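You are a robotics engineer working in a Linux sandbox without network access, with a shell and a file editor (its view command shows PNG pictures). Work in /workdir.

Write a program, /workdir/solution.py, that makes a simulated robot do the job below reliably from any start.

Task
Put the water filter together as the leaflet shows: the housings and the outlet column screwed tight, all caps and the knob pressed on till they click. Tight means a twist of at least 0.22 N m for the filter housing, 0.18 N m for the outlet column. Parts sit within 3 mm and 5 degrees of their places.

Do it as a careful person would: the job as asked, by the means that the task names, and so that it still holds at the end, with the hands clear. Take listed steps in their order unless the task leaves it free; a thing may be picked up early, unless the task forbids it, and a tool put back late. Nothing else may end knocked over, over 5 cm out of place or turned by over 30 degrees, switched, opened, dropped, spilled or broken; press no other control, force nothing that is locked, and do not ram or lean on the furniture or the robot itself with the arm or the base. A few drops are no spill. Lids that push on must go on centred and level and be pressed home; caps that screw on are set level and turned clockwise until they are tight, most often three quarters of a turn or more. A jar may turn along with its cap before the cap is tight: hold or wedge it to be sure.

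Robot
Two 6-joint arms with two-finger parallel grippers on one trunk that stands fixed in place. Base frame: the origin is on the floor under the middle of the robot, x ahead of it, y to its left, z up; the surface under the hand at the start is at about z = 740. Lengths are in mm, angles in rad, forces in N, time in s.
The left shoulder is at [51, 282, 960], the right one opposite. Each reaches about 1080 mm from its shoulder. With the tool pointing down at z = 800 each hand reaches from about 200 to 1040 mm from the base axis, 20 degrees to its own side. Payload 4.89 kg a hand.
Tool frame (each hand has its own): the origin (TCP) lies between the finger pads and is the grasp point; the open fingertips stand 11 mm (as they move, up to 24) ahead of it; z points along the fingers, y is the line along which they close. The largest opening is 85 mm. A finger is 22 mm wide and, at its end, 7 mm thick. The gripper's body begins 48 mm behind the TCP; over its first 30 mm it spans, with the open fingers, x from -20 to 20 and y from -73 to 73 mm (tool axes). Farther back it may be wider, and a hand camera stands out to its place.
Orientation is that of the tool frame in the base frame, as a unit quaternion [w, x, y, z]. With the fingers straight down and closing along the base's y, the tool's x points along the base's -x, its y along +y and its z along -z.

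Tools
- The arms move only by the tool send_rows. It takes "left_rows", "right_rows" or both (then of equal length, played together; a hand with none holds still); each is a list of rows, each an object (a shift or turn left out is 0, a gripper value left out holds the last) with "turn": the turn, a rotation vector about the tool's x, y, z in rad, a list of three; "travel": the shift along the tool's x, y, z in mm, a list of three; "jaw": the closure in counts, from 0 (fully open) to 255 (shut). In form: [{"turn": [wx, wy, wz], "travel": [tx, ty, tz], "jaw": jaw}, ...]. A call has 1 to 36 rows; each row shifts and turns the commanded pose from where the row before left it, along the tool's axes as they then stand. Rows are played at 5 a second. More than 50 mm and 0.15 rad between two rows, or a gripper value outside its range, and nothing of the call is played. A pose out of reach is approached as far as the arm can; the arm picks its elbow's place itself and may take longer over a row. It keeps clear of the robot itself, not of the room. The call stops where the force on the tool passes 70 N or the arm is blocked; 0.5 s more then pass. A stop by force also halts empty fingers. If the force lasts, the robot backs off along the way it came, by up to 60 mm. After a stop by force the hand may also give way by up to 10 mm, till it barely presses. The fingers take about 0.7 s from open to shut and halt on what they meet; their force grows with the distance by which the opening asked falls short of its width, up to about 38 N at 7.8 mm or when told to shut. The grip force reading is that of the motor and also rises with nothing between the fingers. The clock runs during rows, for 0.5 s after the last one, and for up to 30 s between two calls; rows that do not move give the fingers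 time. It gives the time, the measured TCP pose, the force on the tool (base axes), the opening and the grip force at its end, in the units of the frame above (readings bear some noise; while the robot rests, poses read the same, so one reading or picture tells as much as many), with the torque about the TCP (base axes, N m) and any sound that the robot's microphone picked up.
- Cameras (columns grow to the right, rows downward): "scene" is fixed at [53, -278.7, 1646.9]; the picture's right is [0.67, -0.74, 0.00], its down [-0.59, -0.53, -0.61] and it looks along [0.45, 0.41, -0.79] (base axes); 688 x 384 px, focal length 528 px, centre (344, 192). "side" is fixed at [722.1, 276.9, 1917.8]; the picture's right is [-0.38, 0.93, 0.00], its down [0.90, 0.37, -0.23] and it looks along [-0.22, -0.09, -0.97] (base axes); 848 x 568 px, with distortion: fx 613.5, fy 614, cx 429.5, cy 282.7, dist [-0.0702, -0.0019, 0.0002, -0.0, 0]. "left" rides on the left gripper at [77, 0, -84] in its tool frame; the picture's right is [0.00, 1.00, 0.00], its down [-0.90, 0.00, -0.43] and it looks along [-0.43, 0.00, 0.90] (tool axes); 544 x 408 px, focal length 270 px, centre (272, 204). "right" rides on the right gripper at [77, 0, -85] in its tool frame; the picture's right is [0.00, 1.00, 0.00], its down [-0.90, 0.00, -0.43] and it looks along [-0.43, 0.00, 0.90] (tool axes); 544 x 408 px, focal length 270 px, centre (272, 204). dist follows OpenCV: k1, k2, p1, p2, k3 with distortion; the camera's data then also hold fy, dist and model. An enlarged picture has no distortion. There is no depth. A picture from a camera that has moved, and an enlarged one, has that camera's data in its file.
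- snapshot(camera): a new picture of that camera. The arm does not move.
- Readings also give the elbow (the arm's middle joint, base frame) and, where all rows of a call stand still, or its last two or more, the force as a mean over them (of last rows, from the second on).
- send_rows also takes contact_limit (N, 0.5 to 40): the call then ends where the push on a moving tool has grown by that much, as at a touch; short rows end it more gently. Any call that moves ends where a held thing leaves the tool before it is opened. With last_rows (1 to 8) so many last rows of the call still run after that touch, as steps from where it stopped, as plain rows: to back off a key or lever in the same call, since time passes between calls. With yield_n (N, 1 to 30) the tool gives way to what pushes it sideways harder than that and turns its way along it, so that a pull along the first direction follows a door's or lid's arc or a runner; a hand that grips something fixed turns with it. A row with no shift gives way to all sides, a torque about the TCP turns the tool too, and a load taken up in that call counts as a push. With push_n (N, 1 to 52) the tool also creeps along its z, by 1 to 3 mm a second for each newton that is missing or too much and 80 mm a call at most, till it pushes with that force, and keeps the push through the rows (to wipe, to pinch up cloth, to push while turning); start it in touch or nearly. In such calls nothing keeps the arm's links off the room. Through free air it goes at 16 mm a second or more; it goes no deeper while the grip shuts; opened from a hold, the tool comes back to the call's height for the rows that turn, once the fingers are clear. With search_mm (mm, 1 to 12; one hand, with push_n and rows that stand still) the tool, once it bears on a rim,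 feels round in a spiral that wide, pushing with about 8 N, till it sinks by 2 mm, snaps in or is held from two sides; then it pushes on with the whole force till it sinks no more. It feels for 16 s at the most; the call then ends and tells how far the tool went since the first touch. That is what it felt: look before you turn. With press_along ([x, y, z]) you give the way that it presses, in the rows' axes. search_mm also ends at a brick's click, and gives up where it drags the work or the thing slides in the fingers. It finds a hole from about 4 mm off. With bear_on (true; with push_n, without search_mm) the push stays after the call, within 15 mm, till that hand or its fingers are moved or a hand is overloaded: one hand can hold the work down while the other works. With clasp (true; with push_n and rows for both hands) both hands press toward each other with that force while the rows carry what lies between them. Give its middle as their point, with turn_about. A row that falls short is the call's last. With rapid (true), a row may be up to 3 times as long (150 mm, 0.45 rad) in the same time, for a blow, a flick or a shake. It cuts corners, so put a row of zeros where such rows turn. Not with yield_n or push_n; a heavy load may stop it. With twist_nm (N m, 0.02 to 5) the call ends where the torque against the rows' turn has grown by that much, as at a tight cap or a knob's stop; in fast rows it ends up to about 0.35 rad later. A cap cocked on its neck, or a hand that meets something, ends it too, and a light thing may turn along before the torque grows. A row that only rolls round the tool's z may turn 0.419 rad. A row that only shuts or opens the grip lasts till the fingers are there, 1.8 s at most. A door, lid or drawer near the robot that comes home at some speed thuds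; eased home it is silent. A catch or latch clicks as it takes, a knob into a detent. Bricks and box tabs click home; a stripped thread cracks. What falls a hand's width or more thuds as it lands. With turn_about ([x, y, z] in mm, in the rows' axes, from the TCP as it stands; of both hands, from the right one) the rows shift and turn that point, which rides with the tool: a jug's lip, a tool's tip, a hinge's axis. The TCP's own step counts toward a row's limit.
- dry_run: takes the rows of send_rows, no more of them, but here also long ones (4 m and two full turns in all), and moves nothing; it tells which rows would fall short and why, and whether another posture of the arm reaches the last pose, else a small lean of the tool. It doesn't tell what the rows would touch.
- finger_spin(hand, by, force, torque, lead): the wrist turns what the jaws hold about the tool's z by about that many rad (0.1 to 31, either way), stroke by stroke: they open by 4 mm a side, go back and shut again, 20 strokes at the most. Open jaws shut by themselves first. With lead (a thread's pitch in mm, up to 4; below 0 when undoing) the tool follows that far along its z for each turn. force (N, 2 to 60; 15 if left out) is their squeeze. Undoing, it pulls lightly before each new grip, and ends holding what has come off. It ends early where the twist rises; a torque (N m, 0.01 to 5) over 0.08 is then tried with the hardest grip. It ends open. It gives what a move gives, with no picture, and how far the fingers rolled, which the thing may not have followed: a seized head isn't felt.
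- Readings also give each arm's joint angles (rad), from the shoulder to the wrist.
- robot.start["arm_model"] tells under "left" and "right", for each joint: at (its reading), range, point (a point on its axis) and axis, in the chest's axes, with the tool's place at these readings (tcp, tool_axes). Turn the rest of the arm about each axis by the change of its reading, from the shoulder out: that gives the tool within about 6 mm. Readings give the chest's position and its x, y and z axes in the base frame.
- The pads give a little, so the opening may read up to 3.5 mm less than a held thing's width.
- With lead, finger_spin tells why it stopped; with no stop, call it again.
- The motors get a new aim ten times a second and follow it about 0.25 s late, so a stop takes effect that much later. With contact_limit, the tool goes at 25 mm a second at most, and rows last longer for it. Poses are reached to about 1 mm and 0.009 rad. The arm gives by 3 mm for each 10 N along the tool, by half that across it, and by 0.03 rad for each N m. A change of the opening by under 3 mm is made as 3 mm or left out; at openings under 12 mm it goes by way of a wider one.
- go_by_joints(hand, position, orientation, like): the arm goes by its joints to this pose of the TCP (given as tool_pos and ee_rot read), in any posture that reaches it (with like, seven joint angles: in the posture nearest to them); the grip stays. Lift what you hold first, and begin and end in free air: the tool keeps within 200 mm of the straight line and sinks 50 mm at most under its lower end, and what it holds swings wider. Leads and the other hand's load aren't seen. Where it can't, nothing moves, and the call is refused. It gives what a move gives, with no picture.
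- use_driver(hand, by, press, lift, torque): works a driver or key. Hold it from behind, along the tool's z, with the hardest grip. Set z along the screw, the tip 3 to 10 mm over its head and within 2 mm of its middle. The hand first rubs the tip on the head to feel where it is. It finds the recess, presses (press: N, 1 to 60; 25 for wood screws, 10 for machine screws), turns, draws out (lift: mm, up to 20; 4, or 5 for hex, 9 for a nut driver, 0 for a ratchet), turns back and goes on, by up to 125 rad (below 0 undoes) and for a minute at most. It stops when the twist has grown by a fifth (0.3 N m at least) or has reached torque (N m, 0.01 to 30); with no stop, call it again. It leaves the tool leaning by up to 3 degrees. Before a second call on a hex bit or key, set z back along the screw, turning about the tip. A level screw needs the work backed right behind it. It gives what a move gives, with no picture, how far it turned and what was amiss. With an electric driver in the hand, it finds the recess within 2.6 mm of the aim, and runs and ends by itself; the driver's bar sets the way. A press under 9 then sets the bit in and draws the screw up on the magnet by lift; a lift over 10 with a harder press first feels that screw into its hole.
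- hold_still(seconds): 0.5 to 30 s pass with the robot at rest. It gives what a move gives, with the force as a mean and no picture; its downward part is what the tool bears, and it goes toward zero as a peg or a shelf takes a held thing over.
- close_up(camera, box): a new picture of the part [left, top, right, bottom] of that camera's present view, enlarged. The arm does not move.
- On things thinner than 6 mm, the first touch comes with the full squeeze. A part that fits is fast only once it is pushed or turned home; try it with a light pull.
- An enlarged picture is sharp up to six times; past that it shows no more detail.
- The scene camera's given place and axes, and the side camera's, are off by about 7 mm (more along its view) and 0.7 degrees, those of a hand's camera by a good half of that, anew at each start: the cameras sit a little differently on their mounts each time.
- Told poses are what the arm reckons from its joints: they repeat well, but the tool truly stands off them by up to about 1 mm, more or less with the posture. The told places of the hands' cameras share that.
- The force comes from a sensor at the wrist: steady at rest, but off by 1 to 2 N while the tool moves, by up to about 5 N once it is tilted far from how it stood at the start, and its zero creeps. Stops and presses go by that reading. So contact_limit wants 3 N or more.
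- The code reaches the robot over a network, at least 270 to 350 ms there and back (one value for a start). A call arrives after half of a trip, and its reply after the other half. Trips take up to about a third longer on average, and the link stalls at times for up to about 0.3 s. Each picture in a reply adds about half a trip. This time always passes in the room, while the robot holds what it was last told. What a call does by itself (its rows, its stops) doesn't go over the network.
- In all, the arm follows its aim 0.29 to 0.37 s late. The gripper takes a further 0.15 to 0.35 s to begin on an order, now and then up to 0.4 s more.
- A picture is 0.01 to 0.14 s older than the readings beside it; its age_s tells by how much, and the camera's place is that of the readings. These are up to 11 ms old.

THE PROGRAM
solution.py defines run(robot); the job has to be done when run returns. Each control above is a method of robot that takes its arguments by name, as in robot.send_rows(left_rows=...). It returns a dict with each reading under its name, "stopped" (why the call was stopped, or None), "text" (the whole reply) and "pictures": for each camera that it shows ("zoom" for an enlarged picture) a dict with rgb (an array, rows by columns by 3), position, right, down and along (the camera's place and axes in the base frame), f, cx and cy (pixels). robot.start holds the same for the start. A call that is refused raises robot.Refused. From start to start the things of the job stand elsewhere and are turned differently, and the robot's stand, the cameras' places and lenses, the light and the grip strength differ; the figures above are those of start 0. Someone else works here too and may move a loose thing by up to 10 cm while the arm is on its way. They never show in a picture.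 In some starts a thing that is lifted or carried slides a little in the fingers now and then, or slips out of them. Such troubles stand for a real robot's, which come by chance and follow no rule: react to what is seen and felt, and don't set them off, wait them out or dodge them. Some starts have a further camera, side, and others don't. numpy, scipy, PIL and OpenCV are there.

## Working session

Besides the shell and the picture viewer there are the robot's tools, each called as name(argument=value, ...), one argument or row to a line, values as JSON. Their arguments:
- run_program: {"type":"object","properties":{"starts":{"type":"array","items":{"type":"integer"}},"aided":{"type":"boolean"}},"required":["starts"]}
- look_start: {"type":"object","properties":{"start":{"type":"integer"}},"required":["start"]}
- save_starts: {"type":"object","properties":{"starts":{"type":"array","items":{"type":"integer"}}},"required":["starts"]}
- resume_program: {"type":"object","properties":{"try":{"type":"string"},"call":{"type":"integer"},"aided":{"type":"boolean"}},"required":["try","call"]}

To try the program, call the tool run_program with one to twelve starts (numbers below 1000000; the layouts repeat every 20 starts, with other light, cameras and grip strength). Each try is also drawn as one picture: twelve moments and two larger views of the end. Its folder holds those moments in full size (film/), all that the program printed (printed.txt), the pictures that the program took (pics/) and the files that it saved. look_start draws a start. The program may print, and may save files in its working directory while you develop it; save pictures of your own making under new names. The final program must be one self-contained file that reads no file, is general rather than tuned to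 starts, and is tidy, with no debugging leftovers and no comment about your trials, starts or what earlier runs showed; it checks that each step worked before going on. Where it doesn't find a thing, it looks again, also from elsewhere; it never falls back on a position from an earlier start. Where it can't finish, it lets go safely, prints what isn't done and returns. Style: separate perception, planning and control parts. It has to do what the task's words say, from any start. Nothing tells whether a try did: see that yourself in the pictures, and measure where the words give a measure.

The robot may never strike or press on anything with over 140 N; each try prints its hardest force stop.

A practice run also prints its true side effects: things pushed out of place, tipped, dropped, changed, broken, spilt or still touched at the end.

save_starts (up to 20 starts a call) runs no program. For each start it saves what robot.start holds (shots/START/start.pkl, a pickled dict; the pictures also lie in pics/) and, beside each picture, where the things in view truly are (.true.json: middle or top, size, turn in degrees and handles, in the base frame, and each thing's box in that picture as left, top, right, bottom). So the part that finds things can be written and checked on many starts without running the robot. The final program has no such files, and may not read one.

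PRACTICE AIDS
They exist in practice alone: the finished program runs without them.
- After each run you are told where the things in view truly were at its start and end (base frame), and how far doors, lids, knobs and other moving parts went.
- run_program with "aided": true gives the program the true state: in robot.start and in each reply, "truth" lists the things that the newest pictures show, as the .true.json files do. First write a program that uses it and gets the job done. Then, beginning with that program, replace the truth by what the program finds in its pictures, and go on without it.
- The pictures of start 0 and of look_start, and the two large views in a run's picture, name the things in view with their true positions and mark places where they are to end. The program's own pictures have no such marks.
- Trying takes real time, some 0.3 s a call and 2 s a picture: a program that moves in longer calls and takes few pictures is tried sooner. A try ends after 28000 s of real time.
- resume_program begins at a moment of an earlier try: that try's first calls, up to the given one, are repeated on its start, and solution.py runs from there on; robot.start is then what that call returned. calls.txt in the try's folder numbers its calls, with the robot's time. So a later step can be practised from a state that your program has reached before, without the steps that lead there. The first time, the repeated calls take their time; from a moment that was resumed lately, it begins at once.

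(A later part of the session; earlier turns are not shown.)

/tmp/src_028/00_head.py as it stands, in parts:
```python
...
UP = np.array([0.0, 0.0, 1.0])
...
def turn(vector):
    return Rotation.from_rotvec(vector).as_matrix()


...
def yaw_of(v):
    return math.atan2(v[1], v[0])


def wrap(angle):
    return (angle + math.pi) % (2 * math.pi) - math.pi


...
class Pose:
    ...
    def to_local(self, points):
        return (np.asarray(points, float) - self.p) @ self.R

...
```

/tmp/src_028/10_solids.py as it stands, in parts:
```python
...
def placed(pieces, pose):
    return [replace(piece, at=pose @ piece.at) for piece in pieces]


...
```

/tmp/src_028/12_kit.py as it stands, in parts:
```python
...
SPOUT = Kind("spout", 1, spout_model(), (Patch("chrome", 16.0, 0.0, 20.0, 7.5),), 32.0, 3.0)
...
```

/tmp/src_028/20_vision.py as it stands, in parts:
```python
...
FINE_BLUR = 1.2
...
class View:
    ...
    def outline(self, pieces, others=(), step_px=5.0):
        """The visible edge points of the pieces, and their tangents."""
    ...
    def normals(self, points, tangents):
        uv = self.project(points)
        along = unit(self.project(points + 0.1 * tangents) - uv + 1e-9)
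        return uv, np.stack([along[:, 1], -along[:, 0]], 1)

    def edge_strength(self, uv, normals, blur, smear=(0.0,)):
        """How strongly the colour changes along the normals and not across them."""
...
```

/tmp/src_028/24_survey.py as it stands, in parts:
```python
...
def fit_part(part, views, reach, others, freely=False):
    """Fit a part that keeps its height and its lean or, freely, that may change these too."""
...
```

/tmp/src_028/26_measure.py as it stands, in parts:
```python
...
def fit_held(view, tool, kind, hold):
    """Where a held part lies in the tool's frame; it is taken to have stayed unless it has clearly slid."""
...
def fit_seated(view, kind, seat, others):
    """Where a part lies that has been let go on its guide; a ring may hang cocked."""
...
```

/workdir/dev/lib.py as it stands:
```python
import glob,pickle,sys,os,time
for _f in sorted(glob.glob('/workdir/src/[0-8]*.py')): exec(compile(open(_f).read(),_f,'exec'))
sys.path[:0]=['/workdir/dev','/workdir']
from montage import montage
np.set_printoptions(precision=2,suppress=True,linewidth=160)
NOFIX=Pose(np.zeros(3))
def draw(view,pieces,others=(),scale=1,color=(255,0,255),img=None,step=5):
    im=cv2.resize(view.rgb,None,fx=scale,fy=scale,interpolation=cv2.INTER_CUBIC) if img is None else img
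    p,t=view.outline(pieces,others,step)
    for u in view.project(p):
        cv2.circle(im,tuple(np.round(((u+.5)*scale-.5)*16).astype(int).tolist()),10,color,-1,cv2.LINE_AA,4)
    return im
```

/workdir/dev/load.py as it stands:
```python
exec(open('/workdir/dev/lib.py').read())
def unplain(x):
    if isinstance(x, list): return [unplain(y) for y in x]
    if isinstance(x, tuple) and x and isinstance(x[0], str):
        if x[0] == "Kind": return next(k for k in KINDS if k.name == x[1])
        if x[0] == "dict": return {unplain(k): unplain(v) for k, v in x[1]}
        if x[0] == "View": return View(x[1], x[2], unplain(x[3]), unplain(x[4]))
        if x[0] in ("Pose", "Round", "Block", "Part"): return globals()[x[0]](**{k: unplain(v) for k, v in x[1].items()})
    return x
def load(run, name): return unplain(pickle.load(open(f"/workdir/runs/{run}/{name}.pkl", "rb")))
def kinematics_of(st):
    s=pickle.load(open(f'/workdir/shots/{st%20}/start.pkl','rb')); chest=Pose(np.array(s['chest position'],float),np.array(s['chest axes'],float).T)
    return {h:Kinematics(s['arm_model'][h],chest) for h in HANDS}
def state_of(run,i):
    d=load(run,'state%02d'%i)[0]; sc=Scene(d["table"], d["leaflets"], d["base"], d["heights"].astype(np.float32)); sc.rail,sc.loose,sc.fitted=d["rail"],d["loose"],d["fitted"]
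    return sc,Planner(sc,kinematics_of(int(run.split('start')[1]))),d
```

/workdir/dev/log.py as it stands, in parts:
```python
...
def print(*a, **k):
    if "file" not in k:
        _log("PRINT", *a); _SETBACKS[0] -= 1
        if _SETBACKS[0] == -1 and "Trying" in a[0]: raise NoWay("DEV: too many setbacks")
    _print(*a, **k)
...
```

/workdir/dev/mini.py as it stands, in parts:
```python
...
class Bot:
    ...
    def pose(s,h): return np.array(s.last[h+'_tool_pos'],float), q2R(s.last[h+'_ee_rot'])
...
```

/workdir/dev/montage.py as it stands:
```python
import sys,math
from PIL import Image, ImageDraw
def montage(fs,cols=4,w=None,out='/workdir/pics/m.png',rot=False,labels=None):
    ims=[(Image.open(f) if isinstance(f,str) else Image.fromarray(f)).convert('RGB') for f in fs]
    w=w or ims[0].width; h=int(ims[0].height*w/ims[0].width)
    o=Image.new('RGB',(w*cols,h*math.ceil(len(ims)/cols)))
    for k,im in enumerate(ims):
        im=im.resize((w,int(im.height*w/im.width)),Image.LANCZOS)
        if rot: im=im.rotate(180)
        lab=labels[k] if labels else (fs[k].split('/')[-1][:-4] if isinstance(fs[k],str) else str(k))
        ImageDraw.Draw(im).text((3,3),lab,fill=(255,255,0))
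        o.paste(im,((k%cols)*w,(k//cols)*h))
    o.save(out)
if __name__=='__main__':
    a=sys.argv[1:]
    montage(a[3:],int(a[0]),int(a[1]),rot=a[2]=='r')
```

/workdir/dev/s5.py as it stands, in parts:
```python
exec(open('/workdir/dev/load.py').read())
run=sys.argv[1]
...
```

```bash
cd /workdir; sed -n '/STEP 18/,$p' runs/028_start24/log.txt | cut -c1-230; echo; sed -n '/STEP 18/,$p' runs/028_start28/log.txt | cut -c1-230
```

```text
c478 t1286 ==== STEP 18 spout real 3086 cpu 71 rss 427
c478 t1286 spout 146.0 left  [415. -92. 766.] -9/-0 52.0 -> [496.  50. 918.] 1/-0 cost 0.1 real 3086
c480 t1290    sight v075 [417.69 -91.91 740.07] d [ 2.24 -0.27  0.  ] dyaw 0.0 sup 0.78 scale 1.000
c484 t1299    take True 32.0 28.7
c486 t1302    held  v076 d [ 0.59 -0.76  0.06] turn [ 0.13  0.48 -0.13] sup 0.64 scale 1.003
c487 t1302    guide v077 d [-5.04 -9.59 -0.01] alone [0. 0. 0.] sup 0.13 scale 1.000
c491 t1307    find_base [493.94 195.52 740.  ] -89.49
c493 t1313    held  v078 d [ 0.52 -0.4  -0.08] turn [ 0.13  0.33 -0.24] sup 0.63 scale 1.004
c494 t1313    guide v079 d [9.29 9.83 0.04] alone [ 0.26 -1.69  0.02] sup 0.02 scale 1.001
c498 t1319    find_base [493.8  195.53 740.  ] -89.52
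c500 t1325    held  v080 d [ 0.52 -0.6  -0.12] turn [ 0.15  0.28 -0.34] sup 0.64 scale 1.005
c501 t1325    guide v081 d [-7.46 -9.01 -0.02] alone [0. 0. 0.] sup 0.11 scale 1.000
c505 t1331    find_base [493.74 195.68 740.  ] -89.48
c507 t1337    held  v082 d [ 0.35 -0.47 -0.09] turn [-0.    0.23  0.75] sup 0.65 scale 1.003
c508 t1337    guide v083 d [ 0.7  12.69  0.  ] alone [0. 0. 0.] sup 0.03 scale 1.000
c512 t1344    find_base [493.92 195.61 740.  ] -89.48
c512 t1344 PRINT Trying again: the spout does not go on.
c513 t1344    held  v084 d [ 0.33 -0.65 -0.03] turn [ 0.11  0.02 -0.37] sup 0.68 scale 1.004
c515 t1359    held  v085 d [ 1.13 -0.04  0.56] turn [-0.18 -0.88  0.24] sup 0.76 scale 1.010
c518 t1365       send_rows {'contact_limit': 5.0} {'stopped': 'touch'} [609.3, -58.5, 765.8] F [0.3, -0.7, 1.1] open 32.0
c520 t1368 spout 146.0 left  [611. -58. 766.] -151/-0 52.0 -> [495.  50. 918.] 29/0 cost 0.6 real 3290
c522 t1370    sight v086 [611.92 -58.97 740.08] d [ 0.95 -0.51  0.08] dyaw 0.4 sup 0.61 scale 1.003
c526 t1379    take True 31.6 28.8
c528 t1386    held  v087 d [-0.7  -0.95 -0.32] turn [-0.17  0.1  -0.34] sup 0.61 scale 0.997
c529 t1386    guide v088 d [0.03 0.88 0.57] alone [0.06 0.08 0.15] sup 0.73 scale 1.016
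c533 t1396       send_rows {'contact_limit': 7.0} {'stopped': 'touch'} [494.1, 50.7, 918.5] F [0.8, -0.3, 0.2] open 31.6
c533 t1396    insert True foot 152.6 rest 152.0
c537 t1400    seated v089 d [0.01 0.13 0.93] turn [-0.13 -1.63  0.43] sup 0.72 scale 1.006
c537 t1400 ==== STEP 19 knob real 3373 cpu 93 rss 427
c537 t1400 knob 146.0 left  [ 263. -181.  768.] -60/0 50.0 -> [495.  51. 940.] -30/0 cost 0.6 real 3373
c539 t1408    sight v090 [ 264.22 -180.96  740.38] d [1.31 0.22 0.04] dyaw 0.0 sup 0.74 scale 1.001
c544 t1418    take True 29.6 28.8
c546 t1420    held  v091 d [-0.07 -0.69  0.03] turn [-0.02 -0.19  0.  ] sup 0.78 scale 1.000
c547 t1420    guide v092 d [-0.17 -0.01  0.54] alone [0.15 0.28 0.13] sup 0.54 scale 1.014
c555 t1433       send_rows {'contact_limit': 7.0} {'stopped': 'touch'} [495.4, 51.6, 948.2] F [1.0, -0.7, -0.2] open 29.6
c556 t1440       send_rows {'push_n': 10.0, 'search_mm': 3} {'stopped': 'stopped in row 5 (left hand): it sank and bears again, or is held from two sides; the commanded pose is now the measured one', 'the left tool went since the 
c556 t1440    insert True foot 174.0 rest 176.0
c557 t1443       send_rows {'push_n': 36.0} {'heard': 'snap'} [495.9, 50.3, 935.5] F [-4.4, 7.0, 36.8] open 29.2
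c561 t1452       send_rows {'contact_limit': 5.0} {'stopped': 'touch'} [495.5, 50.0, 956.4] F [0.8, -0.8, 1.0] open 0.0
c562 t1453    press -0.0 0.0 snap
c562 t1453 PRINT The filter is put together.

c471 t1248 ==== STEP 18 spout real 2956 cpu 60 rss 426
c471 t1248 spout 146.0 right  [ 732. -168.  766.] 29/0 52.0 -> [547.  -5. 918.] -2/-0 cost 0.4 real 2956
c474 t1255    sight v071 [ 731.91 -168.08  740.11] d [-0.02  0.34  0.08] dyaw 0.2 sup 0.83 scale 1.003
c478 t1264    take True 32.0 25.0
c480 t1266    held  v072 d [-0.45 -0.07 -0.39] turn [ 0.14 -0.41 -0.17] sup 0.63 scale 1.001
c481 t1266    guide v073 d [-5.2  -9.43 -0.  ] alone [0. 0. 0.] sup 0.11 scale 1.000
c486 t1277    find_base [550.99 139.62 740.  ] -91.45
c489 t1289    held  v074 d [-0.   -0.4   0.04] turn [ 0.23 -0.42 -0.14] sup 0.65 scale 1.002
c490 t1289    guide v075 d [12.2   9.04  0.02] alone [0. 0. 0.] sup 0.02 scale 1.000
c495 t1298    find_base [551.15 139.6  740.  ] -91.61
c498 t1312    held  v076 d [-0.76 -0.15  0.72] turn [ 0.1  -3.34 -0.16] sup 0.68 scale 1.000
c499 t1312    guide v077 d [-4.92 -9.22 -0.01] alone [0. 0. 0.] sup 0.11 scale 1.000
c504 t1321    find_base [551.06 139.44 740.  ] -91.55
c507 t1334    held  v078 d [-0.69 -0.04  0.16] turn [-0.   -2.92 -0.3 ] sup 0.69 scale 1.005
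c508 t1334    guide v079 d [-2.56 -9.14 -0.05] alone [0. 0. 0.] sup 0.14 scale 0.999
c513 t1344    find_base [551.27 139.55 740.  ] -91.59
c514 t1352 PRINT Trying again: the spout does not go on.
c515 t1352    held  v080 d [-0.97  0.03  0.18] turn [ 0.07 -3.52 -0.37] sup 0.74 scale 1.004
c517 t1360    held  v081 d [-1.02 -0.41  0.3 ] turn [ 0.03 -4.11  0.04] sup 0.74 scale 1.005
c520 t1367       send_rows {'contact_limit': 5.0} {'stopped': 'touch'} [329.1, -200.1, 766.8] F [0.1, -2.0, 0.5] open 32.0
c522 t1370 spout 146.0 right  [ 329. -200.  766.] -29/-0 52.0 -> [547.  -6. 918.] 150/-0 cost 0.6 real 3219
c524 t1376    sight v082 [ 329.97 -200.46  740.04] d [ 0.53 -0.77  0.04] dyaw 0.3 sup 0.77 scale 1.002
c528 t1384    take True 32.0 25.3
c530 t1390    held  v083 d [ 0.14 -0.24 -0.09] turn [ 0.01  0.23 -0.45] sup 0.65 scale 1.001
c531 t1390    guide v084 d [1.34 1.29 0.41] alone [-0.05  0.01  0.15] sup 0.67 scale 1.012
c535 t1400       send_rows {'contact_limit': 7.0} {'stopped': 'touch'} [547.0, -4.8, 917.1] F [0.6, -1.5, 1.6] open 32.0
c535 t1400    insert True foot 152.1 rest 152.0
c539 t1404    seated v085 d [-0.2   0.28  0.2 ] turn [-0.28 -2.06  0.81] sup 0.75 scale 0.999
c539 t1404 ==== STEP 19 knob real 3301 cpu 85 rss 426
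c539 t1404 knob 146.0 right  [ 581. -240.  768.] 0/0 50.0 -> [549.  -5. 940.] 30/0 cost 0.6 real 3301
c541 t1410    sight v086 [ 581.18 -239.81  740.28] d [0.05 0.46 0.06] dyaw 0.0 sup 0.61 scale 1.002
c545 t1419    take True 29.5 24.5
c547 t1421    held  v087 d [ 0.01 -0.13 -0.33] turn [0.12 0.17 0.  ] sup 0.68 scale 1.003
c548 t1421    guide v088 d [-0.7  -0.03  0.47] alone [ 0.1  -0.1   0.18] sup 0.63 scale 1.013
c551 t1429       send_rows {'contact_limit': 7.0} {'stopped': 'touch'} [547.8, -5.3, 939.8] F [0.7, -1.7, 1.5] open 29.5
c551 t1429    insert True foot 174.0 rest 176.0
c552 t1432       send_rows {'push_n': 36.0} {'heard': 'snap'} [548.2, -5.1, 934.6] F [-3.3, -4.2, 36.3] open 29.5
c556 t1441       send_rows {'contact_limit': 5.0} {'stopped': 'touch'} [548.6, -5.2, 955.9] F [1.1, -1.5, 1.3] open 0.0
c557 t1442    press -0.5 0.0 snap
c557 t1442 PRINT The filter is put together.
```

```bash
cd /workdir && python3 dev/seal_stat.py 028; for s in 20 27; do grep -B8 -A14 "missed the retainer" runs/028_start$s/log.txt | cut -c1-220; echo; done
```

```text
028_20 | T781.1 h0.95 s9.26/.87 P-0.1 | T781.2 h0.08 s0.6/.77 | T781.1 h-0.81 s0.87/.83
028_21 | T781.2 h-0.21 s-0.22/.73 | T781.3 h0.22 s-0.01/.71 | T779.4 h-0.17 s-0.04/.87
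028_22 | T781.3 h-0.67 s0.06/.80 | T781.4 h-0.4 s0.09/.72 | T781.0 h0.38 s0.42/.80
028_23 | T780.7 h-0.44 s0.03/.71 | T780.8 h-0.66 s0.19/.73 | T780.6 h-0.82 s0.01/.76
028_24 | T781.3 h-0.53 s0.43/.78 | T780.8 h-1.5 s0.3/.80 | T780.1 h-0.54 s0.12/.76
028_25 | T781.1 h-0.39 s-0./.77 | T780.9 h-0.17 s0.37/.78 | T781.0 h-0.52 s0.24/.80
028_26 | T780.7 h-0.52 s0.06/.87 | T781.0 h-2.37 s0.05/.81 | T780.9 h-0.25 s-0.16/.77
028_27 | T781.0 h-0.53 s-0./.79 | T780.8 h-1.62 s9.12/.83 P0.0 | T781.2 h0.18 s0.09/.75
028_28 | T780.8 h-0.61 s0.06/.69 | T780.7 h-0.59 s-0.32/.73 | T780.9 h-0.33 s-0.25/.71
028_29 | T780.4 h-0.71 s0.26/.71 | T781.3 h0.21 s0.25/.77 | T780.0 h-1.41 s0.42/.80
c288 t515    guide v045 d [ 0.2  -0.17  0.13] alone [-0.07 -0.01  0.34] sup 0.56 scale 1.004
c291 t522    insert True foot 123.2 rest 126.0
c292 t526       send_rows {'push_n': 36.0} {'heard': 'snap'} [601.4, 214.5, 884.6] F [-5.7, 0.5, 36.9] open 28.9
c296 t535       send_rows {'contact_limit': 5.0} {'stopped': 'touch'} [600.3, 214.1, 901.6] F [0.2, -0.2, 2.0] open 0.0
c297 t536    press -0.4 0.0 snap
c297 t536 ==== STEP 12 retainer cap real 822 cpu 37 rss 430
c297 t536 retainer cap 72.0 left  [696.  91. 768.] 15/0 49.0 -> [596. 128. 889.] -15/0 cost 0.9 real 823
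c299 t540    sight v046 [692.82  90.63 740.83] d [-3.42 -0.53  0.28] dyaw 0.0 sup 0.88 scale 1.011
c304 t550 PRINT Trying again: the fingers missed the retainer cap.
c310 t558    guesses retainer cap [681, 146, 752]/4:0.85 [649, 138, 822]/8:0.08 [641, -194, 878]/101:0.07 [687, 124, 810]/120:0.06
c316 t576    inspect v047 3 [681, 146, 746]/179:0.78 rest [681, 146, 748]/0:0.78
c316 t576 retainer cap 72.0 left  [681. 146. 767.] -165/0 49.0 -> [596. 128. 889.] -15/0 cost 1.7 real 883
c318 t586    sight v050 [682.71 146.38 740.36] d [1.4  0.36 0.36] dyaw -0.0 sup 0.97 scale 1.014
c322 t595    take True 28.5 42.5
c324 t601    held  v051 d [ 1.18 -0.77 -0.32] turn [ 0.21 -0.46  0.  ] sup 0.88 scale 1.018
c325 t601    guide v052 d [ 0.45  0.02 -0.01] alone [-0.73  0.19  0.25] sup 0.55 scale 1.000
c329 t610    insert True foot 122.9 rest 126.0
c330 t613       send_rows {'push_n': 36.0} {'heard': 'snap'} [598.8, 128.2, 884.6] F [-1.6, 1.9, 36.5] open 28.5
c334 t622       send_rows {'contact_limit': 5.0} {'stopped': 'touch'} [596.9, 127.9, 901.6] F [-0.2, 0.2, 2.0] open 0.0
c335 t624    press -0.4 0.0 snap
c335 t624 ==== STEP 13 housing real 979 cpu 51 rss 430
c335 t624 housing -100.0 left STAGE [739. 495. 774.] -34/34 77.0 -> [676. 499. 834.] 15/-55 cost 2.3 real 981
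c337 t629    sight v053 [657.84 546.05 770.05] d [-2.17 -0.75  0.21] dyaw 0.2 sup 0.66 scale 1.009

c260 t464    held  v037 d [-0.32  1.37  0.1 ] turn [-0.02 -0.31  0.  ] sup 0.65 scale 1.000
c261 t464    guide v038 d [-0.05  0.43 -0.03] alone [ 0.2   0.47 -0.04] sup 0.60 scale 0.999
c269 t485       send_rows {'contact_limit': 7.0} {'stopped': 'touch'} [459.8, 165.3, 857.0] F [0.0, 0.3, 0.9] open 39.6
c269 t485    insert True foot 49.2 rest 49.0
c273 t490    seated v039 d [-0.42  0.01 -0.54] turn [-0.2  -0.09  0.  ] sup 0.75 scale 0.999
c273 t490 ==== STEP 10 retainer cap real 760 cpu 38 rss 425
c273 t490 retainer cap -100.0 left  [ 658. -113.  768.] -30/-0 49.0 -> [437. 336. 889.] 15/0 cost 0.9 real 760
c275 t496    sight v040 [ 656.71 -110.89  740.39] d [-0.89  2.14 -0.01] dyaw -0.0 sup 0.74 scale 1.000
c280 t507 PRINT Trying again: the fingers missed the retainer cap.
c287 t521    guesses retainer cap [741, -78, 744]/153:0.93 [471, -243, 848]/7:0.38 [457, -293, 750]/19:0.36 [684, -59, 870]/21:0.07
c294 t542    inspect v041 3 [738, -79, 747]/179:0.82 rest [738, -79, 748]/0:0.82
c294 t542 retainer cap -100.0 left  [ 334. -131.  767.] -45/-0 49.0 -> [437. 336. 889.] 15/0 cost 0.9 real 826
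c296 t555    sight v044 [ 333.89 -129.3   740.09] d [0.16 1.62 0.03] dyaw -0.0 sup 0.63 scale 1.001
c300 t563    take True 28.8 32.1
c302 t567    held  v045 d [-1.01  0.45 -1.06] turn [0.07 0.06 0.  ] sup 0.84 scale 0.998
c303 t567    guide v046 d [-0.02  0.53  0.22] alone [ 0.05 -0.02  0.01] sup 0.41 scale 1.006
c307 t576    insert True foot 123.2 rest 126.0
c308 t580       send_rows {'push_n': 36.0} {'heard': 'snap'} [436.5, 336.1, 884.6] F [-5.0, 0.2, 37.2] open 28.8
c312 t589       send_rows {'contact_limit': 5.0} {'stopped': 'touch'} [439.0, 337.2, 901.5] F [-0.8, 0.3, 2.0] open 0.0
c313 t591    press -0.5 0.0 snap
c313 t591 ==== STEP 11 retainer cap real 919 cpu 54 rss 425
c313 t591 retainer cap -14.0 left  [286.  58. 767.] -75/0 49.0 -> [448. 252. 889.] 0/-0 cost 0.9 real 921
c315 t596    sight v047 [286.35  59.46 739.77] d [-0.02  1.42  0.05] dyaw 0.0 sup 0.77 scale 1.002
```

```bash
cd /workdir && python3 dev/montage.py 3 500 n runs/028_start24/v076*.jpg runs/028_start24/v077*.jpg runs/028_start24/v088*.jpg runs/028_start24/v089*.jpg runs/028_start24/v092*.jpg runs/028_start28/v073*.jpg; sed -n '/c556 /p' runs/028_start24/all.txt | cut -c1-900; sed -n '/^c55[1-9] /p' runs/028_start24/all.txt | cut -c1-250
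```

```text
c556 t1439.5 real 3505 send_rows left 5 {'push_n': 10.0, 'search_mm': 3} aim [495.4  51.6 948.2] at [495.1, 50.5, 940.7] F [1.0, 0.4, 1.0] T [0.1, 0.06, 0.01] open 29.6 28.8 {'stopped': 'stopped in row 5 (left hand): it sank and bears again, or is held from two sides; the commanded pose is now the measured one', 'the left tool went since the first touch': '[-0.3, -1.0, 0.3]'}
c551 t1428.2 real 3434 send_rows left 1 {} aim [496.    51.48 953.51] at [494.7, 51.6, 953.7] F [1.0, -0.5, 0.3] T [0.06, 0.15, 0.02] open 29.6 28.5 {}
c552 t1429.3 real 3437 send_rows left 1 {} aim [496.33  51.45 953.47] at [495.4, 50.6, 953.3] F [0.6, -0.8, -0.1] T [0.12, 0.11, 0.03] open 29.6 28.7 {}
c553 t1430.4 real 3440 send_rows left 1 {} aim [496.21  52.12 953.72] at [494.8, 51.5, 953.6] F [1.1, -1.0, 0.1] T [0.14, 0.18, 0.02] open 29.6 28.6 {}
c554 t1431.5 real 3443 send_rows left 1 {} aim [496.47  52.17 953.75] at [495.4, 52.2, 953.4] F [0.5, -0.9, -0.2] T [0.13, 0.08, 0.02] open 29.6 28.5 {}
c555 t1433.2 real 3451 send_rows left 5 {'contact_limit': 7.0} aim [496.47  52.17 939.5 ] at [495.4, 51.6, 948.2] F [1.0, -0.7, -0.2] T [0.11, 0.12, 0.0] open 29.6 29.2 {'stopped': 'touch'}
c556 t1439.5 real 3505 send_rows left 5 {'push_n': 10.0, 'search_mm': 3} aim [495.4  51.6 948.2] at [495.1, 50.5, 940.7] F [1.0, 0.4, 1.0] T [0.1, 0.06, 0.01] open 29.6 28.8 {'stopped': 'stopped in row 5 (left hand): it sank and bears again, or is he
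c557 t1442.8 real 3535 send_rows left 12 {'push_n': 36.0} aim [495.1  50.5 940.7] at [495.9, 50.3, 935.5] F [-4.4, 7.0, 36.8] T [0.13, 0.32, -0.05] open 29.2 29.7 {'heard': 'snap'}
c558 t1445.4 real 3556 send_rows left 1 {} aim [495.9  50.3 935.5] at [495.9, 50.4, 935.5] F [0.8, -0.6, 0.0] T [0.07, 0.12, 0.0] open 41.3 0.1 {}
c559 t1446.9 real 3558 send_rows left 3 {} aim [495.9  50.3 983.5] at [495.2, 49.8, 968.1] F [0.8, -0.3, -1.0] T [0.06, 0.09, -0.02] open 41.3 0.0 {}
```

View /workdir/pics/m.png

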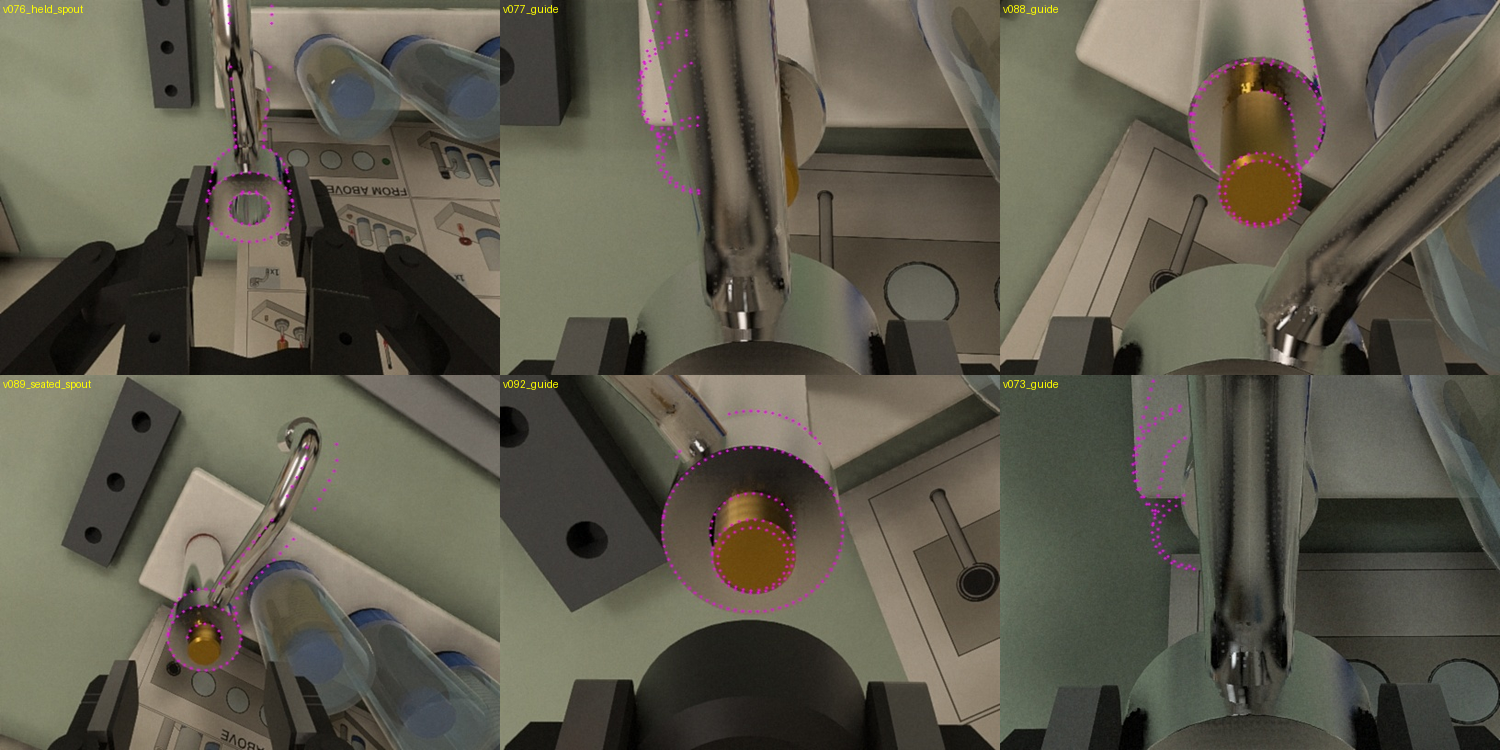

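```bash
cd /workdir && cat src/20_vision.py; ls runs/028_start24 | head -20 | tr '\n' ' '; ls runs/028_start24 | grep -v "^v0" | tr '\n' ' '
```

```text
# ======================================================================================
# Perception: pictures, and fitting the kit's solids to their edges
# ======================================================================================

LEAST_SUPPORT = 0.3
FINE_BLUR = 1.2


def sample(image, uv, border=cv2.BORDER_REPLICATE):
    """Bilinear values of an image at pixel positions of any shape."""
    flat = uv.reshape(-1, 2).astype(np.float32)
    count = len(flat)
    grid = np.resize(flat, (max(1, -(-count // 1024)), 1024, 2))
    values = cv2.remap(image, grid[..., 0], grid[..., 1], cv2.INTER_LINEAR, borderMode=border)
    return values.reshape((-1,) + image.shape[2:])[:count].reshape(uv.shape[:-1] + image.shape[2:])


class View:
    """A hand camera's picture. told is the camera's reported pose, pose the corrected one."""

    def __init__(self, picture, hand, correction, hand_pieces=()):
        axes = np.array([picture["right"], picture["down"], picture["along"]], float).T
        self.told = Pose(np.array(picture["position"], float), Rotation.from_matrix(axes).as_matrix())
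        self.pose = self.told @ correction
        self.hand, self.hand_pieces = hand, list(hand_pieces)
        self.rgb = np.asarray(picture["rgb"])
        self.f = float(picture["f"])
        self.centre = np.array([picture["cx"], picture["cy"]], float) - 0.5
        self.size = np.array(self.rgb.shape[1::-1])
        self._gradients = {}

    def project(self, points, pose=None):
        q = (pose or self.pose).to_local(points)
        return self.centre + self.f * q[..., :2] / np.maximum(q[..., 2:], 1.0)

    def contains(self, uv, margin=3):
        return ((uv >= margin) & (uv <= self.size - 1 - margin)).all(-1)

    def pixel_size(self, point):
        return max(self.pose.to_local(point)[2], 20.0) / self.f

    def gradients(self, blur):
        """Colour gradients (rows, columns, 3) along u and v, in units of their noise."""
        if blur not in self._gradients:
            smooth = cv2.GaussianBlur(np.sqrt(self.rgb.astype(np.float32) + 6), (0, 0), blur)
            gu, gv = cv2.Sobel(smooth, -1, 1, 0, ksize=1), cv2.Sobel(smooth, -1, 0, 1, ksize=1)
            noise = np.median(np.linalg.norm(gu[::3, ::3], axis=2)) + 0.03 / blur
            self._gradients = {key: kept for key, kept in self._gradients.items() if key == FINE_BLUR}
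            self._gradients[blur] = gu / noise, gv / noise
        return self._gradients[blur]

    def hidden(self, points, pieces, margin):
        """Which points are out of sight behind the pieces."""
        toward = self.pose.p - points
        length = np.linalg.norm(toward, axis=1, keepdims=True)
        steps = np.r_[np.arange(1.0, 9.0, 1.0), np.arange(10.0, length.max(initial=12.0) - 15, 2.5)]
        steps = steps[steps > 4 * margin]
        ray = points[:, None] + np.minimum(steps[None, :], length - 15)[..., None] * (toward / length)[:, None]
        return (distance_to(pieces, ray, limit=margin + 1) < margin).any(1)

    def outline(self, pieces, others=(), step_px=5.0):
        """The visible edge points of the pieces, and their tangents."""
        points, tangents = [], []
        for piece in pieces:
            step = step_px * self.pixel_size(piece.at.to_world(piece.sphere[0]))
            p, t = piece.edges(piece.at.to_local(self.pose.p), step)
            points.append(piece.at.to_world(p))
            tangents.append(t @ piece.at.R.T)
        points, tangents = np.concatenate(points), np.concatenate(tangents)
        keep = self.contains(self.project(points))
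        keep[keep] = ~self.hidden(points[keep], [piece for piece in pieces if not piece.clear], -0.1)
        keep[keep] = ~self.hidden(points[keep], list(others) + self.hand_pieces, 0.3)
        return points[keep], tangents[keep]

    def normals(self, points, tangents):
        uv = self.project(points)
        along = unit(self.project(points + 0.1 * tangents) - uv + 1e-9)
        return uv, np.stack([along[:, 1], -along[:, 0]], 1)

    def edge_strength(self, uv, normals, blur, smear=(0.0,)):
        """How strongly the colour changes along the normals and not across them."""
        gu, gv = self.gradients(blur)
        nu, nv = normals[..., :1], normals[..., 1:]
        tangents = np.concatenate([-nv, nu], -1)
        du = sum(sample(gu, uv + s * tangents) for s in smear) / len(smear)
        dv = sum(sample(gv, uv + s * tangents) for s in smear) / len(smear)
        along = np.linalg.norm(du * nu + dv * nv, axis=-1)
        across = np.linalg.norm(dv * nu - du * nv, axis=-1)
        return np.maximum(along - across, 0) * self.contains(uv, 1)

    def best_shift(self, points, tangents, reach_px):
        """The shift in the picture that lays the edge points best on edges, and its score."""
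        stride = max(1, len(points) // 150)
        uv, normals = self.normals(points[::stride], tangents[::stride])
        shift, score = np.zeros(2), 0.0
        spacing = max(1.0, round(reach_px / 14))
        for reach, step in ((reach_px, spacing), (1.5 * spacing, max(0.5, spacing / 3))):
            line = step * np.arange(-math.ceil(reach / step), math.ceil(reach / step) + 1)
            shifts = shift + np.stack(np.meshgrid(line, line), -1).reshape(-1, 2)
            strength = self.edge_strength(uv + shifts[:, None], normals[None], max(FINE_BLUR, round(0.7 * step, 1)))
            scores = (strength / (strength + 8)).mean(1)
            shift, score = shifts[scores.argmax()], scores.max()
        return shift, score

    def match_edges(self, points, tangents, window):
        """For each point the nearest clear edge along its normal: pixel, normal and weight."""
        uv, normals = self.normals(points, tangents)
        offsets = np.arange(-window - 0.5, window + 0.51, 0.5)
        lines = uv[:, None] + offsets[None, :, None] * normals[:, None]
        strength = self.edge_strength(lines, normals[:, None], FINE_BLUR, (-2.0, 0.0, 2.0))
        before, here, after = strength[:, :-2], strength[:, 1:-1], strength[:, 2:]
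        peaks = here * (here >= before) * (here > after) * np.exp(-0.5 * (offsets[1:-1] / window) ** 2)
        rows, best = np.arange(len(uv)), peaks.argmax(1)
        a, b, c = before[rows, best], here[rows, best], after[rows, best]
        found = offsets[1:-1][best] + 0.25 * np.clip((c - a) / np.maximum(2 * b - a - c, 1e-6), -1, 1)
        weight = np.clip((b - 1.5) / 5, 0, 1) * (peaks[rows, best] > 0)
        return uv + found[:, None] * normals, normals, weight


@dataclass
class Fit:
    """A fitted pose, the share of its outline that lies on edges, and its size against the model's."""
    pose: Pose
    support: float = 0.0
    scale: float = 1.0


def solve_motion(fit, guess, sigma, frame, sightings, noise):
    """One step toward the fit that lays model points on their matched edges.

    sigma tells how far its place, turn and size may differ from the guess.
    """
    pose = fit.pose
    offset = np.r_[frame.T @ (pose.p - guess.p), frame.T @ turn_of(pose.R @ guess.R.T), fit.scale - 1]
    normal_matrix, gradient = np.diag(1 / sigma ** 2), -offset / sigma ** 2
    for view, points, spokes, (edges, normals, weight) in sightings:
        uv = view.project(points)
        error = dot(edges - uv, normals)
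        moves = [*frame.T, *(np.cross(axis, points - pose.p) for axis in frame.T), spokes]
        slope = np.stack([dot(view.project(points + 1e-3 * move) - uv, normals) / 1e-3 for move in moves], 1)
        weight = weight / (1 + (error / noise) ** 2) / 0.5 ** 2 * min(1.0, 60 / max(len(points), 1))
        normal_matrix += slope.T @ (slope * weight[:, None])
        gradient += slope.T @ (error * weight)
    step = np.linalg.solve(normal_matrix, gradient)
    return Fit(Pose(pose.p + frame @ step[:3], turn(frame @ step[3:6]) @ pose.R), 0.0, fit.scale + step[6])


def fit_solid(views, model, guesses, sigma, reach, others=(), frame=np.eye(3), size_sigma=0.005):
    """Fit a rigid model to the edges in the views.

    The best of the guesses, shifted by up to reach mm in the first view, is refined; sigma holds
    how freely it moves along and about the axes of frame. others may hide it.
    """
    sigma = np.maximum(np.r_[sigma, size_sigma], 1e-5)
    first, best = views[0], None
    for guess in guesses:
        points, tangents = first.outline(placed(model, guess), others)
        if len(points) >= 8:
            shift, score = first.best_shift(points, tangents, reach / first.pixel_size(points.mean(0)))
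            if best is None or score > best[0]:
                best = score, guess, points, shift
    if best is None:
        return Fit(guesses[0])
    _, guess, points, shift = best
    fit, local = Fit(guess), np.tile(guess.to_local(points), (2, 1))
    centre = local.mean(0)
    aims = np.tile(first.project(points) + shift, (2, 1)), np.repeat(np.eye(2), len(points), 0), 0.05 + 0 * local[:, 0]
    for _ in range(2):
        fit = solve_motion(fit, guess, sigma, frame, [(first, fit.pose.to_world(local), 0 * local, aims)], 1e4)

    def sighting(view, local, tangents, window):
        points = fit.pose.to_world(centre + fit.scale * (local - centre))
        return view, points, (local - centre) @ fit.pose.R.T, view.match_edges(points, tangents @ fit.pose.R.T, window)

    for window, rounds in ((4.0, 2), (2.5, 3), (1.5, 3)):
        outlines = [(view, *view.outline(placed(model, fit.pose), others)) for view in views]
        outlines = [(view, fit.pose.to_local(p), t @ fit.pose.R) for view, p, t in outlines if len(p)]
        for _ in range(rounds):
            fit = solve_motion(fit, guess, sigma, frame, [sighting(*o, window) for o in outlines], window / 2)
    if outlines:
        fit.support = float(np.concatenate([sighting(*o, 1.5)[3][2] for o in outlines]).mean())
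    return fit
all.txt calls.txt film film.png insp369.pkl log.txt overview.pkl pics printed.txt scene.pkl search363.pkl socket253_0.pkl socket276_0.pkl socket295_0.pkl socket50_0.pkl socket539_0.pkl solution.py state00.pkl state01.pkl state02.pkl all.txt calls.txt film film.png insp369.pkl log.txt overview.pkl pics printed.txt scene.pkl search363.pkl socket253_0.pkl socket276_0.pkl socket295_0.pkl socket50_0.pkl socket539_0.pkl solution.py state00.pkl state01.pkl state02.pkl state03.pkl state04.pkl state05.pkl state06.pkl state07.pkl state08.pkl state09.pkl state10.pkl state11.pkl state12.pkl state13.pkl state14.pkl state15.pkl state16.pkl state17.pkl state18.pkl state19.pkl 
```

```bash
cd /workdir && cat > dev/sp.py <<'EOF'
exec(open('/workdir/dev/load.py').read())
import json
final={20:-93,21:-87,22:82,23:-82,24:-84,25:-95,26:-88,27:-82,28:-91,29:-88}
first={0:60,1:-86,2:-99,3:58,4:-94,5:-169,6:172,7:75,8:-60,9:106}
deg=lambda R:math.degrees(wrap(yaw_of(R[:,0])+math.pi/2))
def scan(view,pose,others):
    ys=np.arange(-0.3,0.301,0.01); out=[]
    for y in ys:
        P=pose@Pose(np.zeros(3),turn(UP*y)); p,t=view.outline(placed(SPOUT.model,P),others); k=np.linalg.norm(P.to_local(p)[:,:2],axis=1)>24
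        uv,n=view.normals(p[k],t[k]); s=np.max([view.edge_strength(uv+o*n,n,FINE_BLUR) for o in (-1,0,1)],0); out.append((s/(s+8)).mean() if k.any() else 0)
    out=np.array(out); pk=[i for i in np.argsort(-out) if 0<i<len(ys)-1 and out[i]>=out[i-1] and out[i]>out[i+1]][:3]
    return ' '.join('%.1f:%.2f'%(deg(pose.R)+math.degrees(ys[i]),out[i]) for i in pk)
ims=[]
for f in sorted(glob.glob('/workdir/runs/%s_start*/v*_spout.jpg'%sys.argv[1])):
    run,name=f.split('/')[-2:]; st=int(run.split('start')[1]); what=name.split('_')[1]
    if what=='insp': continue
    d=load(run,name[:4])
    if what=='part':
        part,views,reach,others=d; fit=fit_part(part,views,reach,others); pose=fit.pose; view=views[0]; tr=first.get(st%20)
    elif what=='held':
        view,tool,kind,hold=d; fit=fit_held(view,tool,kind,hold); pose=tool@fit.pose; others=(); tr='prior %.1f'%deg((tool@hold).R)
    else:
        view,kind,seat,others=d; fit=fit_seated(view,kind,seat,others); pose=fit.pose; tr=final.get(st)
    print(run[4:],name[:4],what,'true',tr,'fit %.1f sup %.2f'%(deg(pose.R),fit.support),'| scan',scan(view,pose,others))
    ims.append(draw(view,placed(SPOUT.model,pose),others)[...,::-1]); cv2.putText(ims[-1].copy(),run,(5,15),0,.5,(0,255,255))
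    cv2.imwrite('/tmp/sp_%s_%s_%s.jpg'%(what,st,name[:4]),ims[-1])
EOF
python3 dev/sp.py 028
```

```text
start20 v083 part true 60 fit 59.3 sup 0.79 | scan 59.3:0.71 54.7:0.47 62.2:0.44
start20 v084 held true prior -92.2 fit -92.8 sup 0.71 | scan -95.1:0.51 -101.4:0.51 -99.7:0.47
start20 v086 seated true -93 fit -91.9 sup 0.72 | scan -93.6:0.76 -91.3:0.44 -88.4:0.41
start21 v093 part true -86 fit -85.4 sup 0.84 | scan -85.4:0.75 -82.5:0.58 -89.4:0.44
start21 v094 held true prior -85.9 fit -85.5 sup 0.67 | scan -82.6:0.45 -80.9:0.45 -91.8:0.42
start21 v096 seated true -87 fit -86.7 sup 0.83 | scan -86.7:0.59 -91.8:0.48 -88.4:0.43
start22 v075 part true -99 fit -100.1 sup 0.79 | scan -101.2:0.69 -99.5:0.67 -106.9:0.57
start22 v076 held true prior 81.4 fit 82.2 sup 0.76 | scan 73.6:0.82 75.9:0.79 70.7:0.65
start22 v078 seated true 82 fit 80.8 sup 0.67 | scan 80.8:0.58 73.3:0.56 74.5:0.56
start23 v085 part true 58 fit 57.8 sup 0.73 | scan 57.8:0.65 61.8:0.54 59.5:0.49
start23 v086 held true prior -82.8 fit -82.7 sup 0.80 | scan -78.1:0.51 -82.7:0.47 -79.9:0.46
start23 v088 seated true -82 fit -82.8 sup 0.82 | scan -82.8:0.62 -79.4:0.37 -85.7:0.35
start24 v075 part true -94 fit -98.9 sup 0.78 | scan -98.9:0.56 -94.3:0.54 -101.2:0.42
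start24 v076 held true prior -89.1 fit -88.9 sup 0.64 | scan -87.8:0.53 -80.4:0.52 -84.9:0.51
start24 v078 held true prior -89.2 fit -89.0 sup 0.63 | scan -87.8:0.54 -80.4:0.52 -84.9:0.50
start24 v080 held true prior -89.5 fit -89.2 sup 0.64 | scan -88.1:0.55 -80.6:0.53 -85.2:0.51
start24 v082 held true prior -89.5 fit -90.3 sup 0.65 | scan -85.7:0.53 -88.0:0.52 -81.1:0.51
start24 v084 held true prior -89.7 fit -89.3 sup 0.68 | scan -85.3:0.49 -82.4:0.44 -76.7:0.41
start24 v085 held true prior 90.1 fit 89.9 sup 0.76 | scan 94.5:0.47 91.6:0.41 92.7:0.41
start24 v086 part true -94 fit 90.4 sup 0.61 | scan 95.0:0.57 99.0:0.42 100.2:0.41
start24 v087 held true prior -89.8 fit -89.5 sup 0.61 | scan -78.0:0.49 -80.3:0.46 -89.5:0.43
start24 v089 seated true -84 fit -89.0 sup 0.72 | scan -84.5:0.53 -89.0:0.42 -87.9:0.42
start25 v079 part true -169 fit -168.7 sup 0.77 | scan -169.3:0.64 -176.1:0.48 -172.1:0.45
start25 v080 held true prior -94.8 fit -96.1 sup 0.84 | scan -96.1:0.60 -93.2:0.55 -92.1:0.55
start25 v082 seated true -95 fit -95.2 sup 0.85 | scan -95.7:0.71 -99.2:0.40 -91.1:0.39
start26 v073 part true 172 fit 172.2 sup 0.79 | scan 172.2:0.68 168.7:0.59 167.6:0.58
start26 v074 held true prior -89.8 fit -90.2 sup 0.67 | scan -85.1:0.46 -82.2:0.44 -83.3:0.42
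start26 v076 seated true -88 fit -89.7 sup 0.64 | scan -87.4:0.52 -86.3:0.49 -91.4:0.42
start27 v084 part true 75 fit 72.5 sup 0.68 | scan 65.1:0.48 74.2:0.41 81.7:0.38
start27 v085 held true prior -82.0 fit -81.7 sup 0.76 | scan -88.6:0.68 -89.7:0.66 -94.3:0.64
start27 v087 seated true -82 fit -82.2 sup 0.84 | scan -82.2:0.56 -89.1:0.49 -93.1:0.37
start28 v071 part true -60 fit -60.4 sup 0.83 | scan -60.4:0.41 -63.3:0.37 -62.1:0.36
start28 v072 held true prior -91.5 fit -91.3 sup 0.63 | scan -86.2:0.48 -94.2:0.40 -91.3:0.38
start28 v074 held true prior -91.5 fit -91.3 sup 0.65 | scan -86.2:0.48 -91.3:0.41 -94.2:0.41
start28 v076 held true prior -91.9 fit -91.8 sup 0.68 | scan -87.2:0.49 -86.1:0.49 -91.8:0.44
start28 v078 held true prior -91.6 fit -91.3 sup 0.69 | scan -86.7:0.44 -84.4:0.41 -94.7:0.40
start28 v080 held true prior -90.2 fit -89.8 sup 0.74 | scan -89.8:0.50 -92.7:0.43 -93.9:0.43
start28 v081 held true prior 89.6 fit 89.5 sup 0.74 | scan 95.2:0.43 91.2:0.41 87.2:0.40
start28 v082 part true -60 fit 90.3 sup 0.77 | scan 97.2:0.50 92.6:0.50 90.3:0.49
start28 v083 held true prior -91.5 fit -91.1 sup 0.65 | scan -85.3:0.71 -83.0:0.68 -79.6:0.51
start28 v085 seated true -91 fit -90.8 sup 0.75 | scan -91.4:0.51 -82.8:0.43 -85.0:0.42
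start29 v071 part true 106 fit 105.9 sup 0.63 | scan 106.4:0.55 103.0:0.37 99.0:0.36
start29 v075 part true 106 fit 116.6 sup 0.82 | scan 116.6:0.72 112.1:0.43 120.1:0.43
start29 v076 held true prior -88.2 fit -88.3 sup 0.68 | scan -84.3:0.40 -82.5:0.39 -94.0:0.38
start29 v078 seated true -88 fit -89.3 sup 0.53 | scan -87.0:0.54 -92.2:0.43 -88.7:0.34
```

```bash
cd /workdir && cat > dev/sp2.py <<'EOF'
exec(open('/workdir/dev/load.py').read())
deg=lambda R:math.degrees(wrap(yaw_of(R[:,0])+math.pi/2))
for f in sorted(glob.glob('/workdir/runs/02[578]_start*/v*seated_spout.jpg')):
    run,name=f.split('/')[-2:]
    view,kind,seat,others=load(run,name[:4]); out=[]
    for y in (0,0.15,-0.15,0.3,-0.3,0.6,-0.6):
        s=seat@Pose(np.zeros(3),turn(UP*y)); fit=fit_seated(view,kind,s,others); out.append('%5.1f:%.2f'%(math.degrees(wrap(yaw_of(fit.pose.R[:,0])-yaw_of(seat.R[:,0]))),fit.support))
    print(run,*out)
EOF
python3 dev/sp2.py
```

```text
025_start13   0.5:0.75   7.8:0.62  -9.5:0.56  16.3:0.48 -16.2:0.52  34.5:0.47 -33.9:0.43
025_start14  -0.3:0.85   9.6:0.60  -8.3:0.64  17.2:0.55 -18.0:0.57  39.2:0.49 -34.0:0.56
025_start15   0.4:0.88   7.7:0.72  -7.0:0.75  14.8:0.66 -15.2:0.73  33.3:0.60 -35.0:0.75
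025_start16  -1.3:0.74   9.3:0.60  -9.1:0.55  16.8:0.53 -17.3:0.50  35.6:0.49 -34.8:0.52
025_start17  -0.1:0.84   8.4:0.63  -7.6:0.72  16.7:0.59 -15.2:0.69  37.1:0.57 -34.9:0.66
025_start19   0.6:0.62   7.9:0.59  -8.0:0.59  17.6:0.53 -16.6:0.55  34.0:0.49 -34.1:0.50
025_start7  -1.2:0.77   7.7:0.68  -8.1:0.62  15.6:0.61 -18.1:0.54  34.5:0.60 -34.6:0.51
027_start0  -0.9:0.79   9.6:0.56  -7.5:0.59  17.0:0.51 -15.9:0.51  32.8:0.48 -34.8:0.47
027_start1  -0.4:0.63   7.6:0.53  -8.3:0.48  14.7:0.46 -16.4:0.42  34.2:0.41 -35.0:0.38
027_start10   0.2:0.54   8.3:0.41  -8.6:0.44  17.0:0.33 -18.1:0.36  34.4:0.31 -37.3:0.32
027_start3   0.1:0.87   7.6:0.71  -6.6:0.77  16.8:0.61 -15.9:0.73  31.7:0.67 -34.3:0.66
027_start4   0.4:0.75   8.3:0.61  -8.2:0.61  16.4:0.56 -16.9:0.53  34.1:0.54 -33.7:0.52
027_start5   0.4:0.84   8.2:0.62  -8.4:0.58  17.3:0.56 -17.3:0.57  34.3:0.51 -33.5:0.56
027_start6   0.3:0.60   8.0:0.43 -10.0:0.48  17.1:0.40 -16.1:0.45  34.2:0.36 -35.5:0.37
027_start8  -0.4:0.86   9.5:0.57  -7.6:0.70  16.6:0.54 -17.6:0.56  34.8:0.52 -35.9:0.53
027_start9   1.0:0.83   8.2:0.64  -7.8:0.63  16.8:0.59 -16.7:0.58  32.4:0.61 -34.1:0.61
028_start20   0.5:0.72   9.3:0.60  -7.3:0.68  15.5:0.60 -15.3:0.59  34.0:0.51 -34.1:0.53
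028_start21  -0.5:0.83   7.5:0.63  -8.9:0.63  15.8:0.54 -16.5:0.56  35.2:0.49 -36.3:0.48
028_start22  -0.7:0.67   8.9:0.46  -7.4:0.55  17.8:0.42 -15.1:0.58  33.8:0.42 -34.2:0.48
028_start23  -0.2:0.82   7.8:0.62  -8.1:0.57  16.7:0.51 -17.8:0.46  35.0:0.41 -34.7:0.43
028_start24   0.4:0.72   8.1:0.68  -7.6:0.54  16.7:0.56 -16.4:0.52  35.4:0.51 -34.5:0.49
028_start25  -0.6:0.85   9.0:0.62  -8.0:0.66  17.2:0.58 -17.2:0.59  34.9:0.52 -35.1:0.51
028_start26   0.2:0.64   8.7:0.52  -8.7:0.52  16.5:0.49 -15.2:0.46  34.5:0.46 -34.4:0.40
028_start27   0.0:0.84   7.6:0.68  -7.0:0.71  14.7:0.62 -16.0:0.67  36.3:0.56 -34.8:0.63
028_start28   0.8:0.75   7.0:0.67  -9.7:0.59  15.2:0.68 -17.3:0.53  34.5:0.61 -34.4:0.51
028_start29  -0.9:0.53   8.3:0.46  -9.4:0.49  16.0:0.41 -20.3:0.44  35.2:0.41 -34.1:0.38
```

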